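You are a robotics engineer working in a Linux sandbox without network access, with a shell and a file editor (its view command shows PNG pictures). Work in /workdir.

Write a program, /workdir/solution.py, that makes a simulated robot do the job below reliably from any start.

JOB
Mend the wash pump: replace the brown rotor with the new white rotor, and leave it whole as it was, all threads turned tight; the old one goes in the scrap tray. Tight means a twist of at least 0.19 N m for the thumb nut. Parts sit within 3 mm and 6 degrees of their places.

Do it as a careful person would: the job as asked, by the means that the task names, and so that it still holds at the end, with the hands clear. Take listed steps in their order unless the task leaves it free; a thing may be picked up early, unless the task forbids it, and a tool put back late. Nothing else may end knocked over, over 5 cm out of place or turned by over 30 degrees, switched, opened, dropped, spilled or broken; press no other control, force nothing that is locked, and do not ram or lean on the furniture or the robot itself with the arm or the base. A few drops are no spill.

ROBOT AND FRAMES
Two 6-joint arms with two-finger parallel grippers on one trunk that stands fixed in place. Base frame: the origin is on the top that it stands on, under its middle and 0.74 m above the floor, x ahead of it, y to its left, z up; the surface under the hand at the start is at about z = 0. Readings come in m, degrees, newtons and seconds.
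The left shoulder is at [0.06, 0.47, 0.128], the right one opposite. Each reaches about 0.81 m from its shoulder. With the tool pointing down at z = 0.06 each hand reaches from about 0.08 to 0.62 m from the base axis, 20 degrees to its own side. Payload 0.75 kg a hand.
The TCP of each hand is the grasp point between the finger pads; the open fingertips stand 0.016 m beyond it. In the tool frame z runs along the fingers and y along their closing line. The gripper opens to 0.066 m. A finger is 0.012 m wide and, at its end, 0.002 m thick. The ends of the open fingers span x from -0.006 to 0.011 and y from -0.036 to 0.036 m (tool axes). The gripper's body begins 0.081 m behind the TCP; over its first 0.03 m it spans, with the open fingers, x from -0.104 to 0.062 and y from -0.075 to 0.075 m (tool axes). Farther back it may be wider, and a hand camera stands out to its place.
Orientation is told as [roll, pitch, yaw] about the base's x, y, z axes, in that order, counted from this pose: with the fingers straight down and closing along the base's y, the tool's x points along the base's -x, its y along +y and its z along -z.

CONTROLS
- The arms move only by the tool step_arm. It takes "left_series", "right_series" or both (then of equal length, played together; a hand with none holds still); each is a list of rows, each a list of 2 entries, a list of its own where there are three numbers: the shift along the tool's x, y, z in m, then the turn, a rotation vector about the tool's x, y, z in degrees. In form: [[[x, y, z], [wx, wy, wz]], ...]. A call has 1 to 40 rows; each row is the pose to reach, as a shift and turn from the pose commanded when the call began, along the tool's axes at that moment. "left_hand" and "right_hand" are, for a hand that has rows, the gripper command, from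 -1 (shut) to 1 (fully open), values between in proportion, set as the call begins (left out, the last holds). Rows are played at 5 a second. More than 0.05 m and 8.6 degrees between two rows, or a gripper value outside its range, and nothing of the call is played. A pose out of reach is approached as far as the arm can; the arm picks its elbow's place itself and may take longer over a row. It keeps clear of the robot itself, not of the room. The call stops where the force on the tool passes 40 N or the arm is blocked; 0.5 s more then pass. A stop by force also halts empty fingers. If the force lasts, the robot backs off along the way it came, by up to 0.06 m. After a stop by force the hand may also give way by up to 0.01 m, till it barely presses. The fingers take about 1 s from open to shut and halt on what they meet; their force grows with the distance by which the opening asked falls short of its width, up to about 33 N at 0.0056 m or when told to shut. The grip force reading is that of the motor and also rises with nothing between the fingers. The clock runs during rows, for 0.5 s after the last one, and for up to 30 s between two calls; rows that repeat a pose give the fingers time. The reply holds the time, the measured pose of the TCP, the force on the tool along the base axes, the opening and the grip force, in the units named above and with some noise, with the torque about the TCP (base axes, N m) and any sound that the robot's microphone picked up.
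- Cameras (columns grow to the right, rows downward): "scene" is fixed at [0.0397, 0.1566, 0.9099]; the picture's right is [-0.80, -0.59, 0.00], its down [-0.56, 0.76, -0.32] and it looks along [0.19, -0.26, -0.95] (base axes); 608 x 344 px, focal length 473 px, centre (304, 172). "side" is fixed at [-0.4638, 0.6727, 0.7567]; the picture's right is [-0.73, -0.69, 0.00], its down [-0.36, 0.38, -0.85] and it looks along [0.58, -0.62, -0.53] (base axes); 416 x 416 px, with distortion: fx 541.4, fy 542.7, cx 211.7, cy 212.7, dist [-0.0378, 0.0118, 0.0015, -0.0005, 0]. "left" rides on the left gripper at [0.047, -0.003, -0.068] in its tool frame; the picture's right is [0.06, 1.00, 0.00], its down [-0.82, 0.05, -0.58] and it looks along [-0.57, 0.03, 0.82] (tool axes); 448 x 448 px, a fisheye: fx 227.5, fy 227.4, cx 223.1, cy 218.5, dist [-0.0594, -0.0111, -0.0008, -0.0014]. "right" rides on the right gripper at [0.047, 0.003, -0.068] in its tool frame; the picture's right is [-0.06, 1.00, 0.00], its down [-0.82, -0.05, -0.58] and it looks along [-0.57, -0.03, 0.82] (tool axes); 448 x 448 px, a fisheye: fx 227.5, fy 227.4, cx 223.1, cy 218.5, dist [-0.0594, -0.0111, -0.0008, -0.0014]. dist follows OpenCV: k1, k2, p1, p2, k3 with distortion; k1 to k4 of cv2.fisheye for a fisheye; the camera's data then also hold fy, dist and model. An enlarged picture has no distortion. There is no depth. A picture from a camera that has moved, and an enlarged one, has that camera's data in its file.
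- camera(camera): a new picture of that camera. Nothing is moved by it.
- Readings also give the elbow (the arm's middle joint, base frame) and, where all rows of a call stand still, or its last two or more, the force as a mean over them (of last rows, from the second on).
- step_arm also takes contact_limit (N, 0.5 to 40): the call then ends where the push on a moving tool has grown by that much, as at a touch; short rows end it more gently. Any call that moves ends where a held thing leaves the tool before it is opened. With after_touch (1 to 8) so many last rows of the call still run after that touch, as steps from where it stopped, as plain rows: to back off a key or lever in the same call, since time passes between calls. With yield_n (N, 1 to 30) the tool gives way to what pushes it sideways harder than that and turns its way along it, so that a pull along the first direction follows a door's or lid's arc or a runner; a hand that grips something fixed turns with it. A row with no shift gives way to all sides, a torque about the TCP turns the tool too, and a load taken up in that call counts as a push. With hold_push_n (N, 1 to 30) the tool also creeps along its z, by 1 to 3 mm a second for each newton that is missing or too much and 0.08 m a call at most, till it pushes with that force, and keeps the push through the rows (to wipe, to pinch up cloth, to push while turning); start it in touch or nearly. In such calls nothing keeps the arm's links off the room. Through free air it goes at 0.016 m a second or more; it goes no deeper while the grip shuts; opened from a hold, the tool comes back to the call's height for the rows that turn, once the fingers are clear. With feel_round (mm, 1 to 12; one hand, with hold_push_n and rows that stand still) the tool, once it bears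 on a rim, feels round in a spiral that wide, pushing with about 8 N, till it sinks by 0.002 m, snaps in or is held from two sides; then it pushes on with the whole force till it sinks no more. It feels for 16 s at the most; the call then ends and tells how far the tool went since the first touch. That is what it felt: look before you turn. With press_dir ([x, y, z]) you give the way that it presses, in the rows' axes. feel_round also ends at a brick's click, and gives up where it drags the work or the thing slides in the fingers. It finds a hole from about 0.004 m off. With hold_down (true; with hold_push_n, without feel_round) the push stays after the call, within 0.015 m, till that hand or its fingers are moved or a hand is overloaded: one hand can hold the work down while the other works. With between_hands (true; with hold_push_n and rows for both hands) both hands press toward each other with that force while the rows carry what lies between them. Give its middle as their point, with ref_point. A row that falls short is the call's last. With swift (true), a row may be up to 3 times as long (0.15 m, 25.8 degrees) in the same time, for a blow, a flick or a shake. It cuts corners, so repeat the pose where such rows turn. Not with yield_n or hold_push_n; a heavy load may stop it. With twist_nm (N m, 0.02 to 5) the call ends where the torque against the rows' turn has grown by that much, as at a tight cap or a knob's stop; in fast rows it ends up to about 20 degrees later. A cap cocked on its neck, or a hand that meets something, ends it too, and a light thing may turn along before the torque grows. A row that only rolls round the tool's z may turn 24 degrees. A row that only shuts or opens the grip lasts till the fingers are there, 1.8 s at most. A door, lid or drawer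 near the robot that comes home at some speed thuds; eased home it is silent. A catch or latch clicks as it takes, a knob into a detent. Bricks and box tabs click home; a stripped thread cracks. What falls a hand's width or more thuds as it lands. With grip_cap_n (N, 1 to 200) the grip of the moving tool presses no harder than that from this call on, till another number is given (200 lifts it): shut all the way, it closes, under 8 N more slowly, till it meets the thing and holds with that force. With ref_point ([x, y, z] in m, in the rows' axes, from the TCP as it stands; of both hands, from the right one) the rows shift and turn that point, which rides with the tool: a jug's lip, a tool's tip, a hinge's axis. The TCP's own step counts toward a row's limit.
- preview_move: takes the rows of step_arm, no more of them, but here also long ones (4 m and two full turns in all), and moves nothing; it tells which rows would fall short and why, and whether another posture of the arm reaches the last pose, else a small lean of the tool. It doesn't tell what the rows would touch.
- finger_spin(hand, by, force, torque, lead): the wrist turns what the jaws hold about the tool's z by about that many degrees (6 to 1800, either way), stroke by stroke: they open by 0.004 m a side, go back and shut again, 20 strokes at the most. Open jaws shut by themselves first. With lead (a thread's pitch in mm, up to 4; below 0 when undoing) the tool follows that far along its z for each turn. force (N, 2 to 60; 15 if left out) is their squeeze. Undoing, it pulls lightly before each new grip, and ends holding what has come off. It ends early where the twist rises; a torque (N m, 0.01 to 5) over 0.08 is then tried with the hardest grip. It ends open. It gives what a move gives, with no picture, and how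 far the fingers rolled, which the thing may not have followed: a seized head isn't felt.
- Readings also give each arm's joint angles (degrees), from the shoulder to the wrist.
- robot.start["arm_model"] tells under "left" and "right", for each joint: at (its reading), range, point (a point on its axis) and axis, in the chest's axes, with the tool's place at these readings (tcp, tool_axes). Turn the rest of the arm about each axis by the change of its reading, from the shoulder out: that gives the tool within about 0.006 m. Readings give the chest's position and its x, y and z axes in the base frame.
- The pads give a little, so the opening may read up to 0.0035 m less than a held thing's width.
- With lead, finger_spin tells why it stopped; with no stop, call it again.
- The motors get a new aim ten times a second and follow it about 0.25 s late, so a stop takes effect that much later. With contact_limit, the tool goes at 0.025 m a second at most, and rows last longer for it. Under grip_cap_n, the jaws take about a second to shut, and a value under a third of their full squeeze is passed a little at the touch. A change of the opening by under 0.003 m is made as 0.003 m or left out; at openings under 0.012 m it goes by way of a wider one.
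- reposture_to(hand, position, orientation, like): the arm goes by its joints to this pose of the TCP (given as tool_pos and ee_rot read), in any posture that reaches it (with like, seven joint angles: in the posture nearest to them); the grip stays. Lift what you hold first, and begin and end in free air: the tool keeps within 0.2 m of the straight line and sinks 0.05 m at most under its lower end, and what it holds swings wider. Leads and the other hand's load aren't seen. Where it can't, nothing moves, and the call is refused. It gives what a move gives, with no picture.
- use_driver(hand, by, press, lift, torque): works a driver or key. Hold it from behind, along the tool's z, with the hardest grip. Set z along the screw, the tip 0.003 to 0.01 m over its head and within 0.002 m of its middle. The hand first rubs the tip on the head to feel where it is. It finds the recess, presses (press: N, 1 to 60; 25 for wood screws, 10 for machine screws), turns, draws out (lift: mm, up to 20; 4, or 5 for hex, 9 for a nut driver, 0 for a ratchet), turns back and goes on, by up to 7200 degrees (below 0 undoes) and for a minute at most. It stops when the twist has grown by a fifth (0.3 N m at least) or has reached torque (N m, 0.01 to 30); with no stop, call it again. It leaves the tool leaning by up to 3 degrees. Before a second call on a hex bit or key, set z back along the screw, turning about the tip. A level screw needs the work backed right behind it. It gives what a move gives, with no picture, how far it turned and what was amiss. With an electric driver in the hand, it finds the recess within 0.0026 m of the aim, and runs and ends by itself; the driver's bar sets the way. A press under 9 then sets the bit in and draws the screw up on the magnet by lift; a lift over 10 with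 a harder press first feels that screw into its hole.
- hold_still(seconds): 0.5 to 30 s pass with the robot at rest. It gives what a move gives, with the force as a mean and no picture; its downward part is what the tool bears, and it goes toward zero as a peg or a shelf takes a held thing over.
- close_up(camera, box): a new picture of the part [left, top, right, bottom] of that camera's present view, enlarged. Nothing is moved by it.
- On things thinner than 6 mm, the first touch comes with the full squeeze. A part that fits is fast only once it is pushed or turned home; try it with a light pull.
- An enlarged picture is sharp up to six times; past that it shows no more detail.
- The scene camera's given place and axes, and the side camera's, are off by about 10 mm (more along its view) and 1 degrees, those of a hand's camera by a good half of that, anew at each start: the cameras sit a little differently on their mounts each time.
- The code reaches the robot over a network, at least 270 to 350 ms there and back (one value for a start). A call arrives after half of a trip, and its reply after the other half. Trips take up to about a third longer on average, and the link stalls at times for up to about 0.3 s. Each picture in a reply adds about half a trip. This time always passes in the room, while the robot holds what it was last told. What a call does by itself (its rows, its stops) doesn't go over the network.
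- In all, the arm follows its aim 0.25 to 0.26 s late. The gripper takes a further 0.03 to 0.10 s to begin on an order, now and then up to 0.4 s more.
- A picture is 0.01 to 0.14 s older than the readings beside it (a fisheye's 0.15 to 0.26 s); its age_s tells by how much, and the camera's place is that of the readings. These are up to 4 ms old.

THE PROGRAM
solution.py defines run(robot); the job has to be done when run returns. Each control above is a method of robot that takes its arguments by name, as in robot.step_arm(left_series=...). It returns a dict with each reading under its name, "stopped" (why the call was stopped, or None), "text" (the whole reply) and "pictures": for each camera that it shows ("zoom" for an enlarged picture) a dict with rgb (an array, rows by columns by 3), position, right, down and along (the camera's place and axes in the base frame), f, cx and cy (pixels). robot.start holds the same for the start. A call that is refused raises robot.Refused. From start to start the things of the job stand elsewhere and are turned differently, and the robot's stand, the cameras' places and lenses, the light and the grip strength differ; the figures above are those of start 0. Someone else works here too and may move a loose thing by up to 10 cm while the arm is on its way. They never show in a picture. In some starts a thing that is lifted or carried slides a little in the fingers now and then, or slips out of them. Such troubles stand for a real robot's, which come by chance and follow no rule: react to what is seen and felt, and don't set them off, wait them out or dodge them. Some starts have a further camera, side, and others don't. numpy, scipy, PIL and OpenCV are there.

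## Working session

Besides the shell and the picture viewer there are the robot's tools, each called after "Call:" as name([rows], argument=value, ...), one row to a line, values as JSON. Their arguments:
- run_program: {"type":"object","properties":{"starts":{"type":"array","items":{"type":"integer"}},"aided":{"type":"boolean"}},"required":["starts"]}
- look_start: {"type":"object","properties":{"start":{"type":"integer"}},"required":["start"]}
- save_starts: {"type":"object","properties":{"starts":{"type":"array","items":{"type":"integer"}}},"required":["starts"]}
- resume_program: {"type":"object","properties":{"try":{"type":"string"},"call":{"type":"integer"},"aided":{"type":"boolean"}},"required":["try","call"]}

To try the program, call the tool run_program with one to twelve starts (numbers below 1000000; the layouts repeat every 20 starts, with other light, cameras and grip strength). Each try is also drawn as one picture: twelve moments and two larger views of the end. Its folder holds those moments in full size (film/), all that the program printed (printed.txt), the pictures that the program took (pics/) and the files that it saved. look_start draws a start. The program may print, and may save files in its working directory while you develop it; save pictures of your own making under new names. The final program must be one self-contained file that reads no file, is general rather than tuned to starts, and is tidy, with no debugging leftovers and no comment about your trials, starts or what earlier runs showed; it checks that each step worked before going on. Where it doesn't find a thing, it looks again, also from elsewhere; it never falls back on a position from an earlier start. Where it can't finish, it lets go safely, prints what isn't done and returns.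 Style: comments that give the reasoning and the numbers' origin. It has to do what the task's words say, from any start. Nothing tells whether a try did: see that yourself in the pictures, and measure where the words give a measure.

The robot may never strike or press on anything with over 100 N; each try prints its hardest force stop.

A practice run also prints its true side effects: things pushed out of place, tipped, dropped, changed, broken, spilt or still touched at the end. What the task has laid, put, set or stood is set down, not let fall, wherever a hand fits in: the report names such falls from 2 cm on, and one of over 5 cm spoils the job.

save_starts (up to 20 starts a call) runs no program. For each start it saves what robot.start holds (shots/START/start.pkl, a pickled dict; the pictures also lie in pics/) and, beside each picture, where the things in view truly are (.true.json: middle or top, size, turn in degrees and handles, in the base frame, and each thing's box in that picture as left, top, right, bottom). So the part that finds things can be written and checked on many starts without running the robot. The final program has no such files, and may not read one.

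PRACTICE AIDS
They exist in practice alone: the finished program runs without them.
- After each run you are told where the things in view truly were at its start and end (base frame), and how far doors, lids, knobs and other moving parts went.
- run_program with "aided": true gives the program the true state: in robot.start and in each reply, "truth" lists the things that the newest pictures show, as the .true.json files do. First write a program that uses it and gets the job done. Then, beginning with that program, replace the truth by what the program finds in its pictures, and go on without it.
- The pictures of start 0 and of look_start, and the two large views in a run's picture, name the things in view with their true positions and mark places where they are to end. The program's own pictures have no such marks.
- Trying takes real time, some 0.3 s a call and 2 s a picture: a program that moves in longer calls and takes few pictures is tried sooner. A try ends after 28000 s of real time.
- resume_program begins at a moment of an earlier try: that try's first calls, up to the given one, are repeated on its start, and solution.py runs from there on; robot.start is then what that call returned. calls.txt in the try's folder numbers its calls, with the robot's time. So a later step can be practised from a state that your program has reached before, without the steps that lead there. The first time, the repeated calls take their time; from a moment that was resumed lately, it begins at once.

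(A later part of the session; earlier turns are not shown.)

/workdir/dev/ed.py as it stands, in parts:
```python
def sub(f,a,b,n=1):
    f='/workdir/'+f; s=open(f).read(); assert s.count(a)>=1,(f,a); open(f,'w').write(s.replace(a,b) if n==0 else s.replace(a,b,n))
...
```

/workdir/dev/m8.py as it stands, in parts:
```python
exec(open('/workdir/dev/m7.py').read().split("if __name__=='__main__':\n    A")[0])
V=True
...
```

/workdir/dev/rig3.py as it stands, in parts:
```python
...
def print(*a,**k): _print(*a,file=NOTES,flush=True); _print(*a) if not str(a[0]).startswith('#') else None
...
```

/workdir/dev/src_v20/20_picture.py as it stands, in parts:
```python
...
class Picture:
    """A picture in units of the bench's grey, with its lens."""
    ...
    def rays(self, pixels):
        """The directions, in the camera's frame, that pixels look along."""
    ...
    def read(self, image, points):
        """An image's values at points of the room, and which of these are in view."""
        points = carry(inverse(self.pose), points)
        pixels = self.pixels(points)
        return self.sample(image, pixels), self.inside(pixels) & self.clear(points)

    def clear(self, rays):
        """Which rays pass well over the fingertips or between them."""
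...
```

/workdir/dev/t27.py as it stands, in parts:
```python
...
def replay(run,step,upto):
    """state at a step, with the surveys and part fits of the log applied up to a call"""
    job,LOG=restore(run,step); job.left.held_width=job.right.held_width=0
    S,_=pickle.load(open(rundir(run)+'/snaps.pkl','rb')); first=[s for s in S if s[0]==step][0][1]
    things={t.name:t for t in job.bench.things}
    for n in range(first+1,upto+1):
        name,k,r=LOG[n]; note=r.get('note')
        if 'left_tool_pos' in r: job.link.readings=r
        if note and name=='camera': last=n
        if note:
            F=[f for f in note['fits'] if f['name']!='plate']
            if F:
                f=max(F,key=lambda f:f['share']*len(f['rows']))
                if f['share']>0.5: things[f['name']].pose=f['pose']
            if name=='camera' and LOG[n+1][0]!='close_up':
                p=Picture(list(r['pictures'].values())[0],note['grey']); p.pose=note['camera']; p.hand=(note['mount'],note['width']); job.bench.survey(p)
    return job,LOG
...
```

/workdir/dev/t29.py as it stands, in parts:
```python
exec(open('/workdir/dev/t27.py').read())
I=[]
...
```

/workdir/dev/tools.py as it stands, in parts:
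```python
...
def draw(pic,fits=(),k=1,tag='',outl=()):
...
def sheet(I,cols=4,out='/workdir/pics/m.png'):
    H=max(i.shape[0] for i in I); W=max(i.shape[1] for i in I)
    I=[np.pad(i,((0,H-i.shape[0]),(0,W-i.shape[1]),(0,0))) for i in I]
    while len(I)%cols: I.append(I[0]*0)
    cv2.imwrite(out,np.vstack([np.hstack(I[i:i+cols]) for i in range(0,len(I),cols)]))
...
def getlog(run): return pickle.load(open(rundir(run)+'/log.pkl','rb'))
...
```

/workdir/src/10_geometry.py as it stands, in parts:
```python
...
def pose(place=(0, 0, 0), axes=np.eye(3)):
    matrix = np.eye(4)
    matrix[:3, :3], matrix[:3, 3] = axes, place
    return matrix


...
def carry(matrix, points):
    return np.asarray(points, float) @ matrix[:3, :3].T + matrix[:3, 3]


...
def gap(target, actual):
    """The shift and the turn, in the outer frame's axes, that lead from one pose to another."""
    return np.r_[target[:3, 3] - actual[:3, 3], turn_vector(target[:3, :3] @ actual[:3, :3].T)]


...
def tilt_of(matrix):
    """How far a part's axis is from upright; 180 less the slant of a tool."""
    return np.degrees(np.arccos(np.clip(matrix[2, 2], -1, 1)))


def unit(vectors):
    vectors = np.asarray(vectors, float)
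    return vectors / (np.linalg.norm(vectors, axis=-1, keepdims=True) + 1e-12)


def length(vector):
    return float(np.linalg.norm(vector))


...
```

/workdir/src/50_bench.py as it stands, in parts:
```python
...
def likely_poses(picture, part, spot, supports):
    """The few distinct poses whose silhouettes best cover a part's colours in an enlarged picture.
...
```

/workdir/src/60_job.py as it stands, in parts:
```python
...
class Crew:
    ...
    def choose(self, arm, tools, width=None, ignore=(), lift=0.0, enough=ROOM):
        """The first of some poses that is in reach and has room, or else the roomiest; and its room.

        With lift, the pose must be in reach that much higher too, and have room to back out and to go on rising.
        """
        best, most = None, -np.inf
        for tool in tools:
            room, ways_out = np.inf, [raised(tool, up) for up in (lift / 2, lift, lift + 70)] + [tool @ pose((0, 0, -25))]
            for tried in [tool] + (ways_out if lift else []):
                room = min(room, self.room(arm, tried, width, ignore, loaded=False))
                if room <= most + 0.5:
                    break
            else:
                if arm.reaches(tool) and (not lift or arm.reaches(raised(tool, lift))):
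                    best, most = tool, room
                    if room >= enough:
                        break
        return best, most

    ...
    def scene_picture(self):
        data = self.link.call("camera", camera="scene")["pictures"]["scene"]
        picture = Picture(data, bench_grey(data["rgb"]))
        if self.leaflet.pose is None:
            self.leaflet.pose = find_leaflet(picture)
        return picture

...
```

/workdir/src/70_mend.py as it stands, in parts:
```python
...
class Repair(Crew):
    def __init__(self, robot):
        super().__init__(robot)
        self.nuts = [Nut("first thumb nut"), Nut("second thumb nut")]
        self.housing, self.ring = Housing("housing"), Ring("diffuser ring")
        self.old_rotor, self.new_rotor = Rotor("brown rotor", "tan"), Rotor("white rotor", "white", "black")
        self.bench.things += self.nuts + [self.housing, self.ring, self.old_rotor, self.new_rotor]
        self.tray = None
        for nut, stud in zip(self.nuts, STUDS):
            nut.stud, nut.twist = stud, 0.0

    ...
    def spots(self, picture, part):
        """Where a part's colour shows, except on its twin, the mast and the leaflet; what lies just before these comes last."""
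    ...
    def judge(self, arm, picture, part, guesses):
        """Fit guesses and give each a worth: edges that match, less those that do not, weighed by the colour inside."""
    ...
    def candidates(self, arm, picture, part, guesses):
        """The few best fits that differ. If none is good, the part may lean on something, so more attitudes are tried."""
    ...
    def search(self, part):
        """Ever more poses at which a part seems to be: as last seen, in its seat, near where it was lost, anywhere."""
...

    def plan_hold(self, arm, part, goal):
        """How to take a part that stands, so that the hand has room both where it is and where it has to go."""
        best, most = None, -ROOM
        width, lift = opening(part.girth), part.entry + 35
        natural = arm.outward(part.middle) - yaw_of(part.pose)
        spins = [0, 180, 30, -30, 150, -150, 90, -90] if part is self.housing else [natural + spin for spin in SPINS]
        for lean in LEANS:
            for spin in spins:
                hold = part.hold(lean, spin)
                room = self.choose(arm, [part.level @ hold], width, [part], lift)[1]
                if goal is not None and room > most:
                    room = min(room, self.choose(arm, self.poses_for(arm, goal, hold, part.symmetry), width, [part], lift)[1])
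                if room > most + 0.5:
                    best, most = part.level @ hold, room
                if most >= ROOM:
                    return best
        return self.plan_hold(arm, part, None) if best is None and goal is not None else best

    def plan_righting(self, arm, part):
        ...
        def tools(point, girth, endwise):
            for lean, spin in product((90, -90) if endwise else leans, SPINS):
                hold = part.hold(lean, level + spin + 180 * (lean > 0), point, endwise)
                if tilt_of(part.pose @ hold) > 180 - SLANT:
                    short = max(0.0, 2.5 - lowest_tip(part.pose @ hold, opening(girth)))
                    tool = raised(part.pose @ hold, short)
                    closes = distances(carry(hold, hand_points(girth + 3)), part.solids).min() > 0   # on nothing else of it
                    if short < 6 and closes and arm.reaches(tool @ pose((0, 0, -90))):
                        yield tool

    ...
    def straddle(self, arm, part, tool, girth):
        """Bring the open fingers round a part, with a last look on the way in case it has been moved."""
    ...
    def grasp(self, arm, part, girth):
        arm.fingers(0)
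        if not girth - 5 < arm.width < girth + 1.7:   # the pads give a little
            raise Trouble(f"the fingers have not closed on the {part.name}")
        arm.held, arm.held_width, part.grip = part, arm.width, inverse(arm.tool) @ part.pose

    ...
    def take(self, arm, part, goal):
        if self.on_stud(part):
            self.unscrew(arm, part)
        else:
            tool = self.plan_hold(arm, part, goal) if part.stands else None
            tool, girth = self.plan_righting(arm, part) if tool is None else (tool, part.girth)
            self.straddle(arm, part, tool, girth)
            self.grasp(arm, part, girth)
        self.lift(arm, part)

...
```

```bash
cd /workdir && cat > /tmp/p4.py <<'E'
exec(open('/workdir/dev/ed.py').read())
f='src/60_job.py'
sub(f,"+ [tool @ pose((0, 0, -25))]","+ [tool @ pose((0, 0, -back)) for back in (25, 70)]")
f='src/70_mend.py'
sub(f,'''        self.tray = None
''','''        self.tray = None
        self.failed_holds = []   # since the last grasp that worked
''')
sub(f,'''    def plan_hold(self''','''    def untried(self, tool):
        return all(length(gap(tool, failed)) > 14 for failed in self.failed_holds)

    def plan_hold(self''')
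sub(f,"room = self.choose(arm, [part.level @ hold], width, [part], lift)[1]","room = self.choose(arm, filter(self.untried, [part.level @ hold]), width, [part], lift)[1]")
sub(f,"if short < 6 and closes and arm.reaches","if short < 6 and closes and self.untried(tool) and arm.reaches")
sub(f,'''            self.straddle(arm, part, tool, girth)
            self.grasp(arm, part, girth)
''','''            self.failed_holds.append(tool)
            self.straddle(arm, part, tool, girth)
            self.grasp(arm, part, girth)
            self.failed_holds.clear()
''')
E
python /tmp/p4.py
cat > dev/t30.py <<'E'
# replay every two-view identification of the newer runs with the present code
exec(open('/workdir/dev/t27.py').read())
import re,time
from multiprocessing import Pool
cv2.setNumThreads(1)
def cases():
    for d in sorted(glob.glob('/workdir/runs/01[89]_*')+glob.glob('/workdir/runs/02*_*')):
        if not os.path.exists(d+'/notes.txt'): continue
        step=0; seeded=False
        for l in open(d+'/notes.txt'):
            m=re.match(r'#(\d+) t=\d+ STEP (\d+)',l)
            if m: step=int(m[2])
            m=re.match(r'#(\d+) t=\d+ identify (left|right) .*?( +)$',l)
            if m: seeded=len(m[3])>1
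            m=re.match(r'#(\d+) identify (.*?) \[(.*?)\] \| (.*)',l)
            if m and step>1 and not seeded: yield d,step,int(m[1]),m[2],np.array(m[3].split(),float),m[4]
def pic(LOG,n):
    note=LOG[n][2]['note']; p=Picture(list(LOG[n][2]['pictures'].values())[0],note['grey']); p.pose=note['camera']; p.hand=(note['mount'],note['width']); p.note=note; return p
def arm_of(p): return NS(mount=lambda:p.note['mount'],width=p.note['width'],held=None)
def one(c):
    d,step,n,name,place,old=c; t=time.process_time()
    LOG=getlog(d); m=max(k for k in range(n) if LOG[k][0]=='close_up')
    job,_=replay(d,step,m-2); part=[p for p in job.bench.things if p.name==name][0]; part.pose=None
    S=job.spots(pic(LOG,m-1),part); z=pic(LOG,m); mid=carry(z.pose,z.rays(z.size/2.)*100)-z.pose[:3,3]
    if not len(S): return f'{d[-11:]} {n} no spot',[]
    s=S[np.argmax(unit(S-z.pose[:3,3])@unit(mid))]
    F=job.candidates(arm_of(z),z,part,likely_poses(z,part,s,np.unique([0,s[2]-part.heart]))); z2=pic(LOG,n)
    G=job.judge(arm_of(z2),z2,part,[f.pose for f in F]); P=sorted(zip(F,G),key=lambda p:-p[0].worth-p[1].worth)
    ok=bool(P) and P[0][0].worth+P[0][1].worth>=0 and P[0][1].count>=20
    out=f"{d[-11:]:11s} {n} {name[:10]:10s} {'YES' if ok else 'no '} {time.process_time()-t:2.0f}s "+' | '.join(f"t{tilt_of(a.pose):3.0f}/{tilt_of(b.pose):3.0f} {a.share:.2f}/{b.share:.2f} n{a.count}/{b.count} c{a.colour:.2f}/{b.colour:.2f} {a.worth+b.worth:3.0f}" for a,b in P[:2])+'   OLD '+old.split('|')[0]
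    return out,[draw(z,[p[0] for p in P[:1]],k=K/z.size[0],tag=f'{d[-2:]} {n} {ok}'),draw(z2,[p[1] for p in P[:1]],k=K/z2.size[0])]
if __name__=='__main__':
    C=[c for c in cases() if len(sys.argv)<2 or any(re.search(a,f'{c[0]} {c[2]} ') for a in sys.argv[1:])]; K=200 if len(C)>8 else 400; I=[]
    for o,im in Pool(2).imap(one,C): print(o,flush=True); I+=im
    sheet(I,10 if len(C)>8 else 4)
E
OMP_NUM_THREADS=1 timeout 570 python dev/t30.py 020_ 2>&1 | cut -c1-210
```

```text
020_start40 191 housing    no  30s t 23/ 20 0.66/0.40 n77/42 c0.58/0.31 -69 | t 28/ 27 0.63/0.34 n69/33 c0.50/0.27 -94   OLD t1 y-41 z-12 0.54/0.38 c0.60/0.27 -186 
020_start40 197 housing    YES 16s t136/135 0.90/0.85 n199/200 c1.00/1.00 341 | t 44/ 45 0.81/0.59 n190/143 c0.98/0.88 169   OLD t136 y-136 z49 0.90/0.85 c1.00/1.00 341 
020_start40 222 housing    YES 24s t142/142 0.94/0.96 n212/211 c0.99/1.00 401 | t 35/ 37 0.65/0.78 n152/183 c0.94/0.89 178   OLD t142 y-116 z52 0.94/0.96 c0.99/1.00 401 
020_start40 248 housing    YES 21s t151/150 0.91/0.96 n244/151 c0.99/1.00 363 | t151/150 0.92/0.86 n219/137 c0.98/0.88 302   OLD t151 y-129 z54 0.91/0.96 c0.99/1.00 363 
020_start40 284 housing    YES 25s t  0/  0 0.89/0.81 n220/196 c1.00/0.94 386 | t  0/  0 0.84/0.74 n189/187 c0.97/0.90 296   OLD t0 y101 z0 0.89/0.81 c1.00/0.94 386 
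020_start40 378 brown roto YES 10s t 77/ 77 0.85/0.79 n127/110 c0.68/0.64 126 | t107/102 0.53/0.24 n75/41 c0.61/0.56 -158   OLD t77 y44 z6 0.85/0.79 c0.68/0.64 118 
020_start41 330 white roto no  13s t168/168 0.53/0.00 n75/0 c0.89/0.44   0 | t 90/ 94 0.56/0.33 n51/37 c0.77/0.83 -49   OLD t58 y-68 z7 1.00/0.29 c0.79/0.66 -14 
020_start41 338 white roto YES 13s t 35/ 35 0.96/0.90 n114/95 c0.36/0.16  61 | t 20/ 18 0.42/0.48 n47/48 c0.22/0.16 -163   OLD t1 y-0 z1 0.46/0.30 c0.29/0.15 -339
020_start41 348 white roto no  11s t119/126 0.51/0.41 n27/17 c0.98/0.39 -24 | t 72/ 75 0.76/0.14 n35/10 c0.98/0.49 -56   OLD t31 y30 z3 0.87/0.30 c0.73/0.58 -20 
020_start41 364 white roto no  13s t  7/ 11 0.79/0.12 n70/13 c0.91/0.33 -84 | t 30/ 29 0.63/0.15 n56/19 c0.92/0.40 -119   OLD t10 y124 z68 0.60/0.29 c0.94/0.31 -140 
020_start41 372 white roto YES 12s t 35/ 35 0.93/0.91 n113/96 c0.40/0.14  61 | t 13/ 20 0.45/0.47 n45/50 c0.20/0.16 -162   OLD t1 y-0 z1 0.47/0.31 c0.30/0.15 -324
020_start41 381 white roto no  14s t 65/ 77 0.48/0.50 n28/50 c0.75/0.64 -32 | t 68/ 69 0.55/0.28 n34/22 c0.81/0.41 -68   OLD t67 y105 z4 0.55/0.33 c0.81/0.40 -71 
020_start41 419 white roto no  26s t163/164 0.59/0.44 n80/12 c0.95/0.30   4 | t 31/ 31 0.47/0.00 n49/0 c0.85/0.00 -16   OLD t54 y-85 z6 0.69/0.20 c0.84/0.61 -18 
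020_start41 427 white roto no  22s t  1/  1 0.47/0.36 n42/38 c0.29/0.13 -192   OLD t1 y-0 z1 0.47/0.36 c0.29/0.13 -347
020_start41 467 white roto no  39s t  6/  5 0.77/0.15 n69/15 c0.91/0.55 -56 | t 28/ 28 0.64/0.17 n57/21 c0.92/0.39 -110   OLD t11 y125 z68 0.57/0.24 c0.92/0.35 -148 
020_start41 488 white roto YES 36s t 35/ 36 0.94/0.89 n113/93 c0.36/0.17  56 | t 12/ 18 0.45/0.45 n46/47 c0.21/0.17 -162   OLD t1 y-0 z1 0.48/0.28 c0.29/0.13 -360
020_start41 498 white roto no  38s    OLD t0 y-0 z1 0.88/0.26 c0.79/0.32 -49
020_start41 518 white roto no  44s t  2/  2 0.79/0.00 n71/0 c0.84/0.00  44 | t 34/ 34 0.54/0.00 n57/0 c0.88/0.00   2   OLD t87 y101 z14 0.44/0.55 c0.95/0.58 -27
020_start41 526 white roto YES 41s t 35/ 36 0.94/0.91 n113/96 c0.37/0.15  60 | t 16/ 15 0.57/0.35 n52/44 c0.37/0.20 -150   OLD t1 y-0 z1 0.47/0.30 c0.40/0.16 -304
020_start41 536 white roto no  38s t  9/  6 0.72/0.13 n65/13 c0.93/0.40 -83 | t 37/ 37 0.57/0.16 n60/17 c0.92/0.49 -96   OLD t9 y-58 z71 0.72/0.13 c0.93/0.40 -99 
020_start42 100 first thum YES  6s t179/179 0.86/0.70 n114/96 c1.00/0.98 169 | t  0/  1 0.63/0.80 n58/74 c0.82/0.96  79   OLD t179 y-180 z14 0.86/0.70 c1.00/0.98 169 
020_start42 135 first thum YES  8s t179/179 0.83/0.71 n111/94 c1.00/0.97 163 | t  0/  1 0.64/0.76 n59/70 c0.84/0.98  75   OLD t179 y180 z14 0.83/0.71 c1.00/0.97 163 
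020_start42 168 first thum YES 11s t 91/ 90 0.76/0.95 n58/99 c0.75/1.00 123 | t 89/ 94 0.42/0.51 n40/53 c0.25/0.85 -79   OLD t91 y140 z14 0.76/0.95 c0.75/1.00 122 
020_start42 197 first thum YES 14s t  7/  0 0.76/0.99 n61/91 c0.86/0.98 125 | t 34/  1 0.41/0.97 n38/89 c0.94/1.00  67   OLD t7 y-120 z-0 0.76/0.99 c0.86/0.98 125 
020_start42 328 diffuser r YES  9s t 96/ 91 0.54/0.92 n74/141 c0.94/0.99 134 | t 89/ 89 0.58/0.80 n90/109 c0.84/0.90  87   OLD t89 y6 z20 0.58/0.80 c0.84/0.90 87 
020_start42 361 diffuser r YES  9s t  0/  0 0.98/0.99 n134/136 c1.00/1.00 306 | t180/180 0.70/0.71 n107/109 c1.00/1.00 145   OLD t0 y12 z0 0.98/0.99 c1.00/1.00 306 
020_start42 562 first thum YES  7s t  8/ 10 0.90/0.87 n83/80 c0.86/0.86 128 | t 32/ 28 0.45/0.51 n41/47 c0.92/0.92 -16   OLD t8 y-0 z-0 0.90/0.87 c0.86/0.86 127 
020_start45 287 white roto YES  7s t  0/  0 0.98/0.94 n87/102 c1.00/0.75 190   OLD t0 y-0 z1 0.98/0.94 c1.00/0.75 189
020_start45 310 white roto YES 10s t 76/ 70 0.82/0.50 n122/61 c0.70/0.51  31 | t113/114 0.43/0.28 n55/36 c0.63/0.55 -142   OLD t76 y-82 z6 0.82/0.50 c0.70/0.51 19 
020_start45 343 white roto YES 12s t  0/  0 0.98/0.87 n87/93 c0.96/0.75 169   OLD t0 y-0 z1 0.98/0.87 c0.96/0.75 168
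020_start47 294 brown roto YES 11s t 77/ 76 0.75/0.75 n109/104 c0.82/0.75 109   OLD t77 y1 z7 0.74/0.76 c0.82/0.81 108
020_start47 378 white roto YES  7s t  0/  0 1.00/0.83 n90/103 c0.94/0.80 179 | t 24/  0 0.58/0.84 n52/104 c0.95/0.79  81   OLD t0 y-0 z2 1.00/0.83 c0.94/0.80 178 
020_start50 115 first thum YES 11s t  9/  0 0.82/0.98 n66/90 c0.88/0.99 135 | t169/171 0.60/0.68 n80/90 c1.00/1.00  74   OLD t9 y-120 z1 0.82/0.98 c0.88/0.99 135 
020_start50 182 second thu no  10s t 96/ 91 0.72/0.14 n39/14 c0.43/0.22 -138   OLD t92 y90 z17 0.52/0.33 c0.62/0.30 -125
020_start50 201 second thu no   9s t122/126 0.61/0.56 n56/57 c0.42/0.26 -64 | t 58/ 54 0.53/0.56 n54/57 c0.16/0.24 -116   OLD t122 y94 z15 0.56/0.56 c0.38/0.24 -140
020_start50 212 second thu no  11s t 57/ 55 0.50/0.56 n50/57 c0.28/0.19 -113 | t122/126 0.49/0.56 n49/57 c0.28/0.20 -114   OLD t122 y94 z19 0.49/0.56 c0.28/0.20 -204
020_start50 231 second thu no  12s t120/125 0.62/0.56 n53/57 c0.40/0.26 -63 | t 55/ 55 0.61/0.56 n51/57 c0.41/0.22 -69   OLD t120 y94 z16 0.62/0.56 c0.40/0.26 -113
020_start50 259 second thu no  13s t121/126 0.62/0.56 n53/57 c0.40/0.26 -63 | t 59/ 54 0.54/0.56 n55/57 c0.17/0.23 -114   OLD t121 y94 z16 0.61/0.56 c0.42/0.26 -114
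020_start50 271 second thu no  16s t 56/ 55 0.53/0.56 n49/57 c0.41/0.22 -84 | t122/125 0.48/0.56 n48/57 c0.28/0.25 -106   OLD t122 y94 z18 0.48/0.56 c0.28/0.25 -178
020_start50 276 second thu no  14s t109/126 0.58/0.56 n46/57 c0.42/0.23 -70 | t 65/ 57 0.58/0.30 n46/28 c0.43/0.51 -84   OLD t65 y85 z18 0.56/0.31 c0.47/0.46 -114 
020_start50 292 second thu no  16s t 69/ 59 0.62/0.33 n47/31 c0.54/0.41 -74 | t104/101 0.57/0.32 n43/34 c0.55/0.28 -108   OLD t69 y94 z18 0.61/0.35 c0.56/0.47 -81 
020_start50 335 second thu YES 18s t179/178 0.77/0.78 n103/109 c0.99/0.96 171 | t  0/  1 0.60/0.73 n55/67 c0.98/0.99  68   OLD t179 y-180 z14 0.77/0.78 c0.99/0.96 170 
020_start50 368 second thu YES 24s t 90/ 85 0.72/0.73 n53/74 c0.75/0.71  50 | t 66/ 78 0.42/0.76 n44/58 c0.86/0.80   6   OLD t90 y-41 z15 0.72/0.73 c0.75/0.71 48 
020_start50 397 second thu YES 26s t  0/  0 0.76/0.97 n70/89 c0.83/0.98 144 | t172/171 0.64/0.69 n77/92 c1.00/0.99  84   OLD t0 y-0 z1 0.76/0.97 c0.83/0.98 143 
020_start50 432 housing    no  26s t105/ 93 0.70/0.50 n69/66 c0.17/0.41 -84 | t 97/ 90 0.62/0.44 n76/47 c0.17/0.36 -119   OLD t1 y-39 z-12 0.47/0.40 c0.59/0.26 -219 
020_start50 440 housing    no  21s t 96/ 91 0.44/0.37 n120/91 c0.63/0.44 -252 | t 96/102 0.52/0.21 n129/70 c0.63/0.64 -314   OLD t96 y176 z40 0.53/0.30 c0.57/0.50 -279
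020_start50 451 housing    no  23s t 17/ 12 0.58/0.35 n77/37 c0.58/0.36 -96 | t 13/ 13 0.58/0.43 n80/61 c0.54/0.37 -107   OLD t1 y144 z-4 0.42/0.26 c0.49/0.40 -286
020_start50 457 housing    YES 20s t  2/  0 0.76/0.91 n167/222 c1.00/0.96 339 | t  1/  0 0.62/0.90 n145/199 c0.90/0.85 234   OLD t1 y-45 z0 0.69/0.92 c1.00/0.96 321 
020_start51 293 brown roto YES 13s t 81/ 77 0.55/0.76 n59/89 c0.71/0.76  36 | t 59/ 70 0.46/0.39 n63/58 c0.75/0.79 -81   OLD t75 y-149 z10 0.49/0.75 c0.57/0.74 -3
020_start52 126 first thum YES  6s t179/179 0.89/0.71 n119/94 c1.00/1.00 184 | t  0/  0 0.74/0.66 n68/61 c0.83/0.98  74   OLD t179 y180 z14 0.89/0.71 c1.00/1.00 184 
020_start52 159 first thum YES 11s t 73/ 91 0.72/0.80 n53/82 c0.83/0.99  86 | t121/106 0.41/0.61 n43/89 c0.88/0.96   3   OLD t73 y125 z11 0.68/0.78 c0.80/0.97 74 
020_start52 191 first thum YES 10s t  5/  1 0.90/0.97 n83/89 c0.84/1.00 152 | t 35/  3 0.48/0.95 n44/87 c0.91/1.00  73   OLD t5 y120 z-1 0.90/0.97 c0.84/1.00 152 
020_start54 244 second thu YES  5s t180/180 0.78/0.81 n104/108 c1.00/1.00 181 | t  0/  1 0.67/0.75 n62/69 c0.84/0.98  80   OLD t180 y-180 z15 0.78/0.81 c1.00/1.00 181 
020_start54 276 second thu YES  7s t 89/ 89 0.99/0.76 n73/56 c0.75/0.75  89 | t180/180 0.44/0.44 n59/59 c0.74/0.72 -82   OLD t89 y-166 z15 0.99/0.76 c0.75/0.75 87 
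020_start54 301 second thu YES  9s t  0/  0 0.83/0.97 n76/89 c0.83/0.98 157 | t178/179 0.49/0.56 n65/75 c1.00/0.98  15   OLD t0 y0 z1 0.83/0.97 c0.83/0.98 157 
020_start54 431 white roto YES  6s t  0/  0 0.99/0.96 n88/103 c0.96/0.86 203   OLD t0 y0 z1 0.99/0.96 c0.96/0.86 202
020_start54 553 first thum YES  8s t 12/  0 0.80/0.98 n74/90 c0.87/0.98 137 | t 29/  2 0.52/0.99 n48/91 c0.91/0.97  88   OLD t0 y-0 z1 0.71/0.98 c0.82/0.98 133 
020_start54 663 second thu YES  9s t 91/ 93 0.69/0.75 n51/77 c0.51/0.60  31 | t141/141 0.53/0.50 n77/67 c0.60/0.83 -39   OLD t90 y-91 z15 0.68/0.76 c0.54/0.60 24 
020_start54 694 second thu YES 10s t 10/  0 0.80/0.96 n74/88 c0.88/0.98 133 | t171/171 0.60/0.73 n72/97 c1.00/1.00  84   OLD t10 y-120 z-1 0.80/0.96 c0.88/0.98 133 
020_start55 98 first thum YES  6s t  9/  1 0.82/0.99 n75/91 c0.88/0.99 141 | t171/171 0.56/0.66 n68/88 c1.00/0.99  58   OLD t9 y180 z1 0.82/0.99 c0.88/0.99 141 
020_start55 217 diffuser r YES  6s t131/130 0.80/0.98 n115/140 c1.00/1.00 224 | t 50/ 50 0.76/0.78 n93/102 c1.00/1.00 137   OLD t131 y79 z31 0.80/0.98 c1.00/1.00 224 
020_start55 248 diffuser r YES  7s t 91/ 90 0.88/0.93 n135/142 c1.00/1.00 248 | t 89/ 89 0.80/0.80 n109/109 c0.94/0.97 155   OLD t91 y-18 z23 0.88/0.93 c1.00/1.00 248 
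020_start55 279 diffuser r YES 10s t  0/  0 0.99/0.93 n136/128 c1.00/1.00 292 | t180/180 0.71/0.65 n108/100 c1.00/1.00 127   OLD t0 y0 z0 0.99/0.93 c1.00/1.00 292 
020_start56 138 first thum YES  7s t  0/  1 0.92/0.82 n85/75 c1.00/0.84 147 | t172/171 0.59/0.64 n79/77 c1.00/1.00  58   OLD t0 y0 z1 0.92/0.82 c1.00/0.84 147 
020_start56 233 housing    YES 26s t 69/ 69 0.82/0.72 n178/139 c0.88/0.98 208 | t120/116 0.46/0.50 n79/87 c0.92/0.88 -33   OLD t120 y-17 z78 0.46/0.50 c0.92/0.88 -33 
020_start56 365 white roto YES  6s t  0/  1 0.97/0.87 n88/93 c0.97/0.75 169   OLD t0 y-2 z-2 0.97/0.87 c0.97/0.75 168
020_start59 115 first thum no   8s t 96/ 92 0.72/0.36 n36/37 c0.50/0.27 -85   OLD t92 y90 z17 0.52/0.37 c0.62/0.33 -104
020_start59 137 first thum no   9s t 99/111 0.54/0.62 n41/52 c0.58/0.38 -32 | t 72/ 68 0.59/0.55 n45/57 c0.58/0.16 -69   OLD t72 y94 z19 0.57/0.55 c0.57/0.17 -150 
020_start59 147 first thum no  10s t 99/112 0.51/0.62 n39/52 c0.58/0.38 -36 | t 72/ 68 0.59/0.55 n45/57 c0.58/0.17 -68   OLD t72 y94 z19 0.59/0.55 c0.57/0.17 -147 
020_start59 157 first thum no  12s t 99/112 0.53/0.62 n40/52 c0.58/0.38 -34 | t 72/ 68 0.60/0.55 n45/57 c0.57/0.17 -67   OLD t72 y93 z19 0.59/0.55 c0.56/0.16 -156 
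020_start59 168 first thum no  14s t 99/112 0.54/0.62 n41/52 c0.57/0.36 -34 | t 72/ 68 0.59/0.55 n44/57 c0.57/0.15 -72   OLD t72 y93 z19 0.57/0.55 c0.57/0.17 -152 
020_start59 178 first thum no  15s t 99/112 0.54/0.62 n41/52 c0.59/0.38 -31 | t 72/ 68 0.61/0.55 n46/57 c0.57/0.16 -67   OLD t72 y94 z18 0.55/0.55 c0.58/0.17 -155 
```

```bash
cd /workdir && ls && wc -l src/*.py && cat dev/b.sh && cat dev/exp_slip.py
```

```text
dev
pics
runs
shots
solution.py
src
start0
summ.py
    92 src/10_geometry.py
   296 src/20_picture.py
   301 src/30_parts.py
   317 src/40_arm.py
   189 src/50_bench.py
   240 src/60_job.py
   580 src/70_mend.py
  2015 total
cd /workdir; (cat src/*.py; echo "TRACE='calibrate find identify plan_righting lift park seat scrap back_off'.split()"; cat dev/rig3.py $1 $2) > solution.py; python -c "import ast;ast.parse(open('solution.py').read())"

# ---- experiment: let parts slip ----
SL=dict(rng=None,n=0)
def _let_go(arm,why):
    part=arm.held; arm.held=None; arm.fingers(min(66,arm.width+25)); arm.link.call('hold_still',seconds=1.0); arm.fingers(0); arm.held=part
    note('INJECT',part.name,why,part.middle,arm.width)
    if arm.has_lost: raise Slip('injected slip '+part.name+why)
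_lift=Repair.lift
def _lift2(self,arm,part):
    if SL['rng'] is None:
        SL['rng']=r=np.random.default_rng(int(self.link.robot.start['pictures']['left']['rgb'].astype(np.int64).sum()))
        keys=[(n,w) for n in ('first thumb nut','second thumb nut','housing','diffuser ring') for w in (0,1)]+[('brown rotor',0),('white rotor',0)]
        p=np.array([1,1,1,1,1,1,1,1,2,2.]); SL['plan']={keys[k]:r.choice(['top','carry'],p=[.4,.6]) for k in r.choice(10,NSLIP,False,p/p.sum())}; note('PLAN',SL['plan'])
    r=SL['rng']; back=int(self.tray is not None and not isinstance(part,Rotor)); how=SL['plan'].pop((part.name,back),None)
    _lift(self,arm,part)
    if how=='carry':
        t=raised(arm.tool,45); arm.move(t); way=unit((self.plate.pose[:3,3]-t[:3,3] if not self.on_pump(part) else arm.shoulder-t[:3,3])*(1,1,0))
        arm.move(shifted(t,way*r.uniform(15,70)))
    if how: _let_go(arm,how)
Repair.lift=_lift2
NSLIP=3
```

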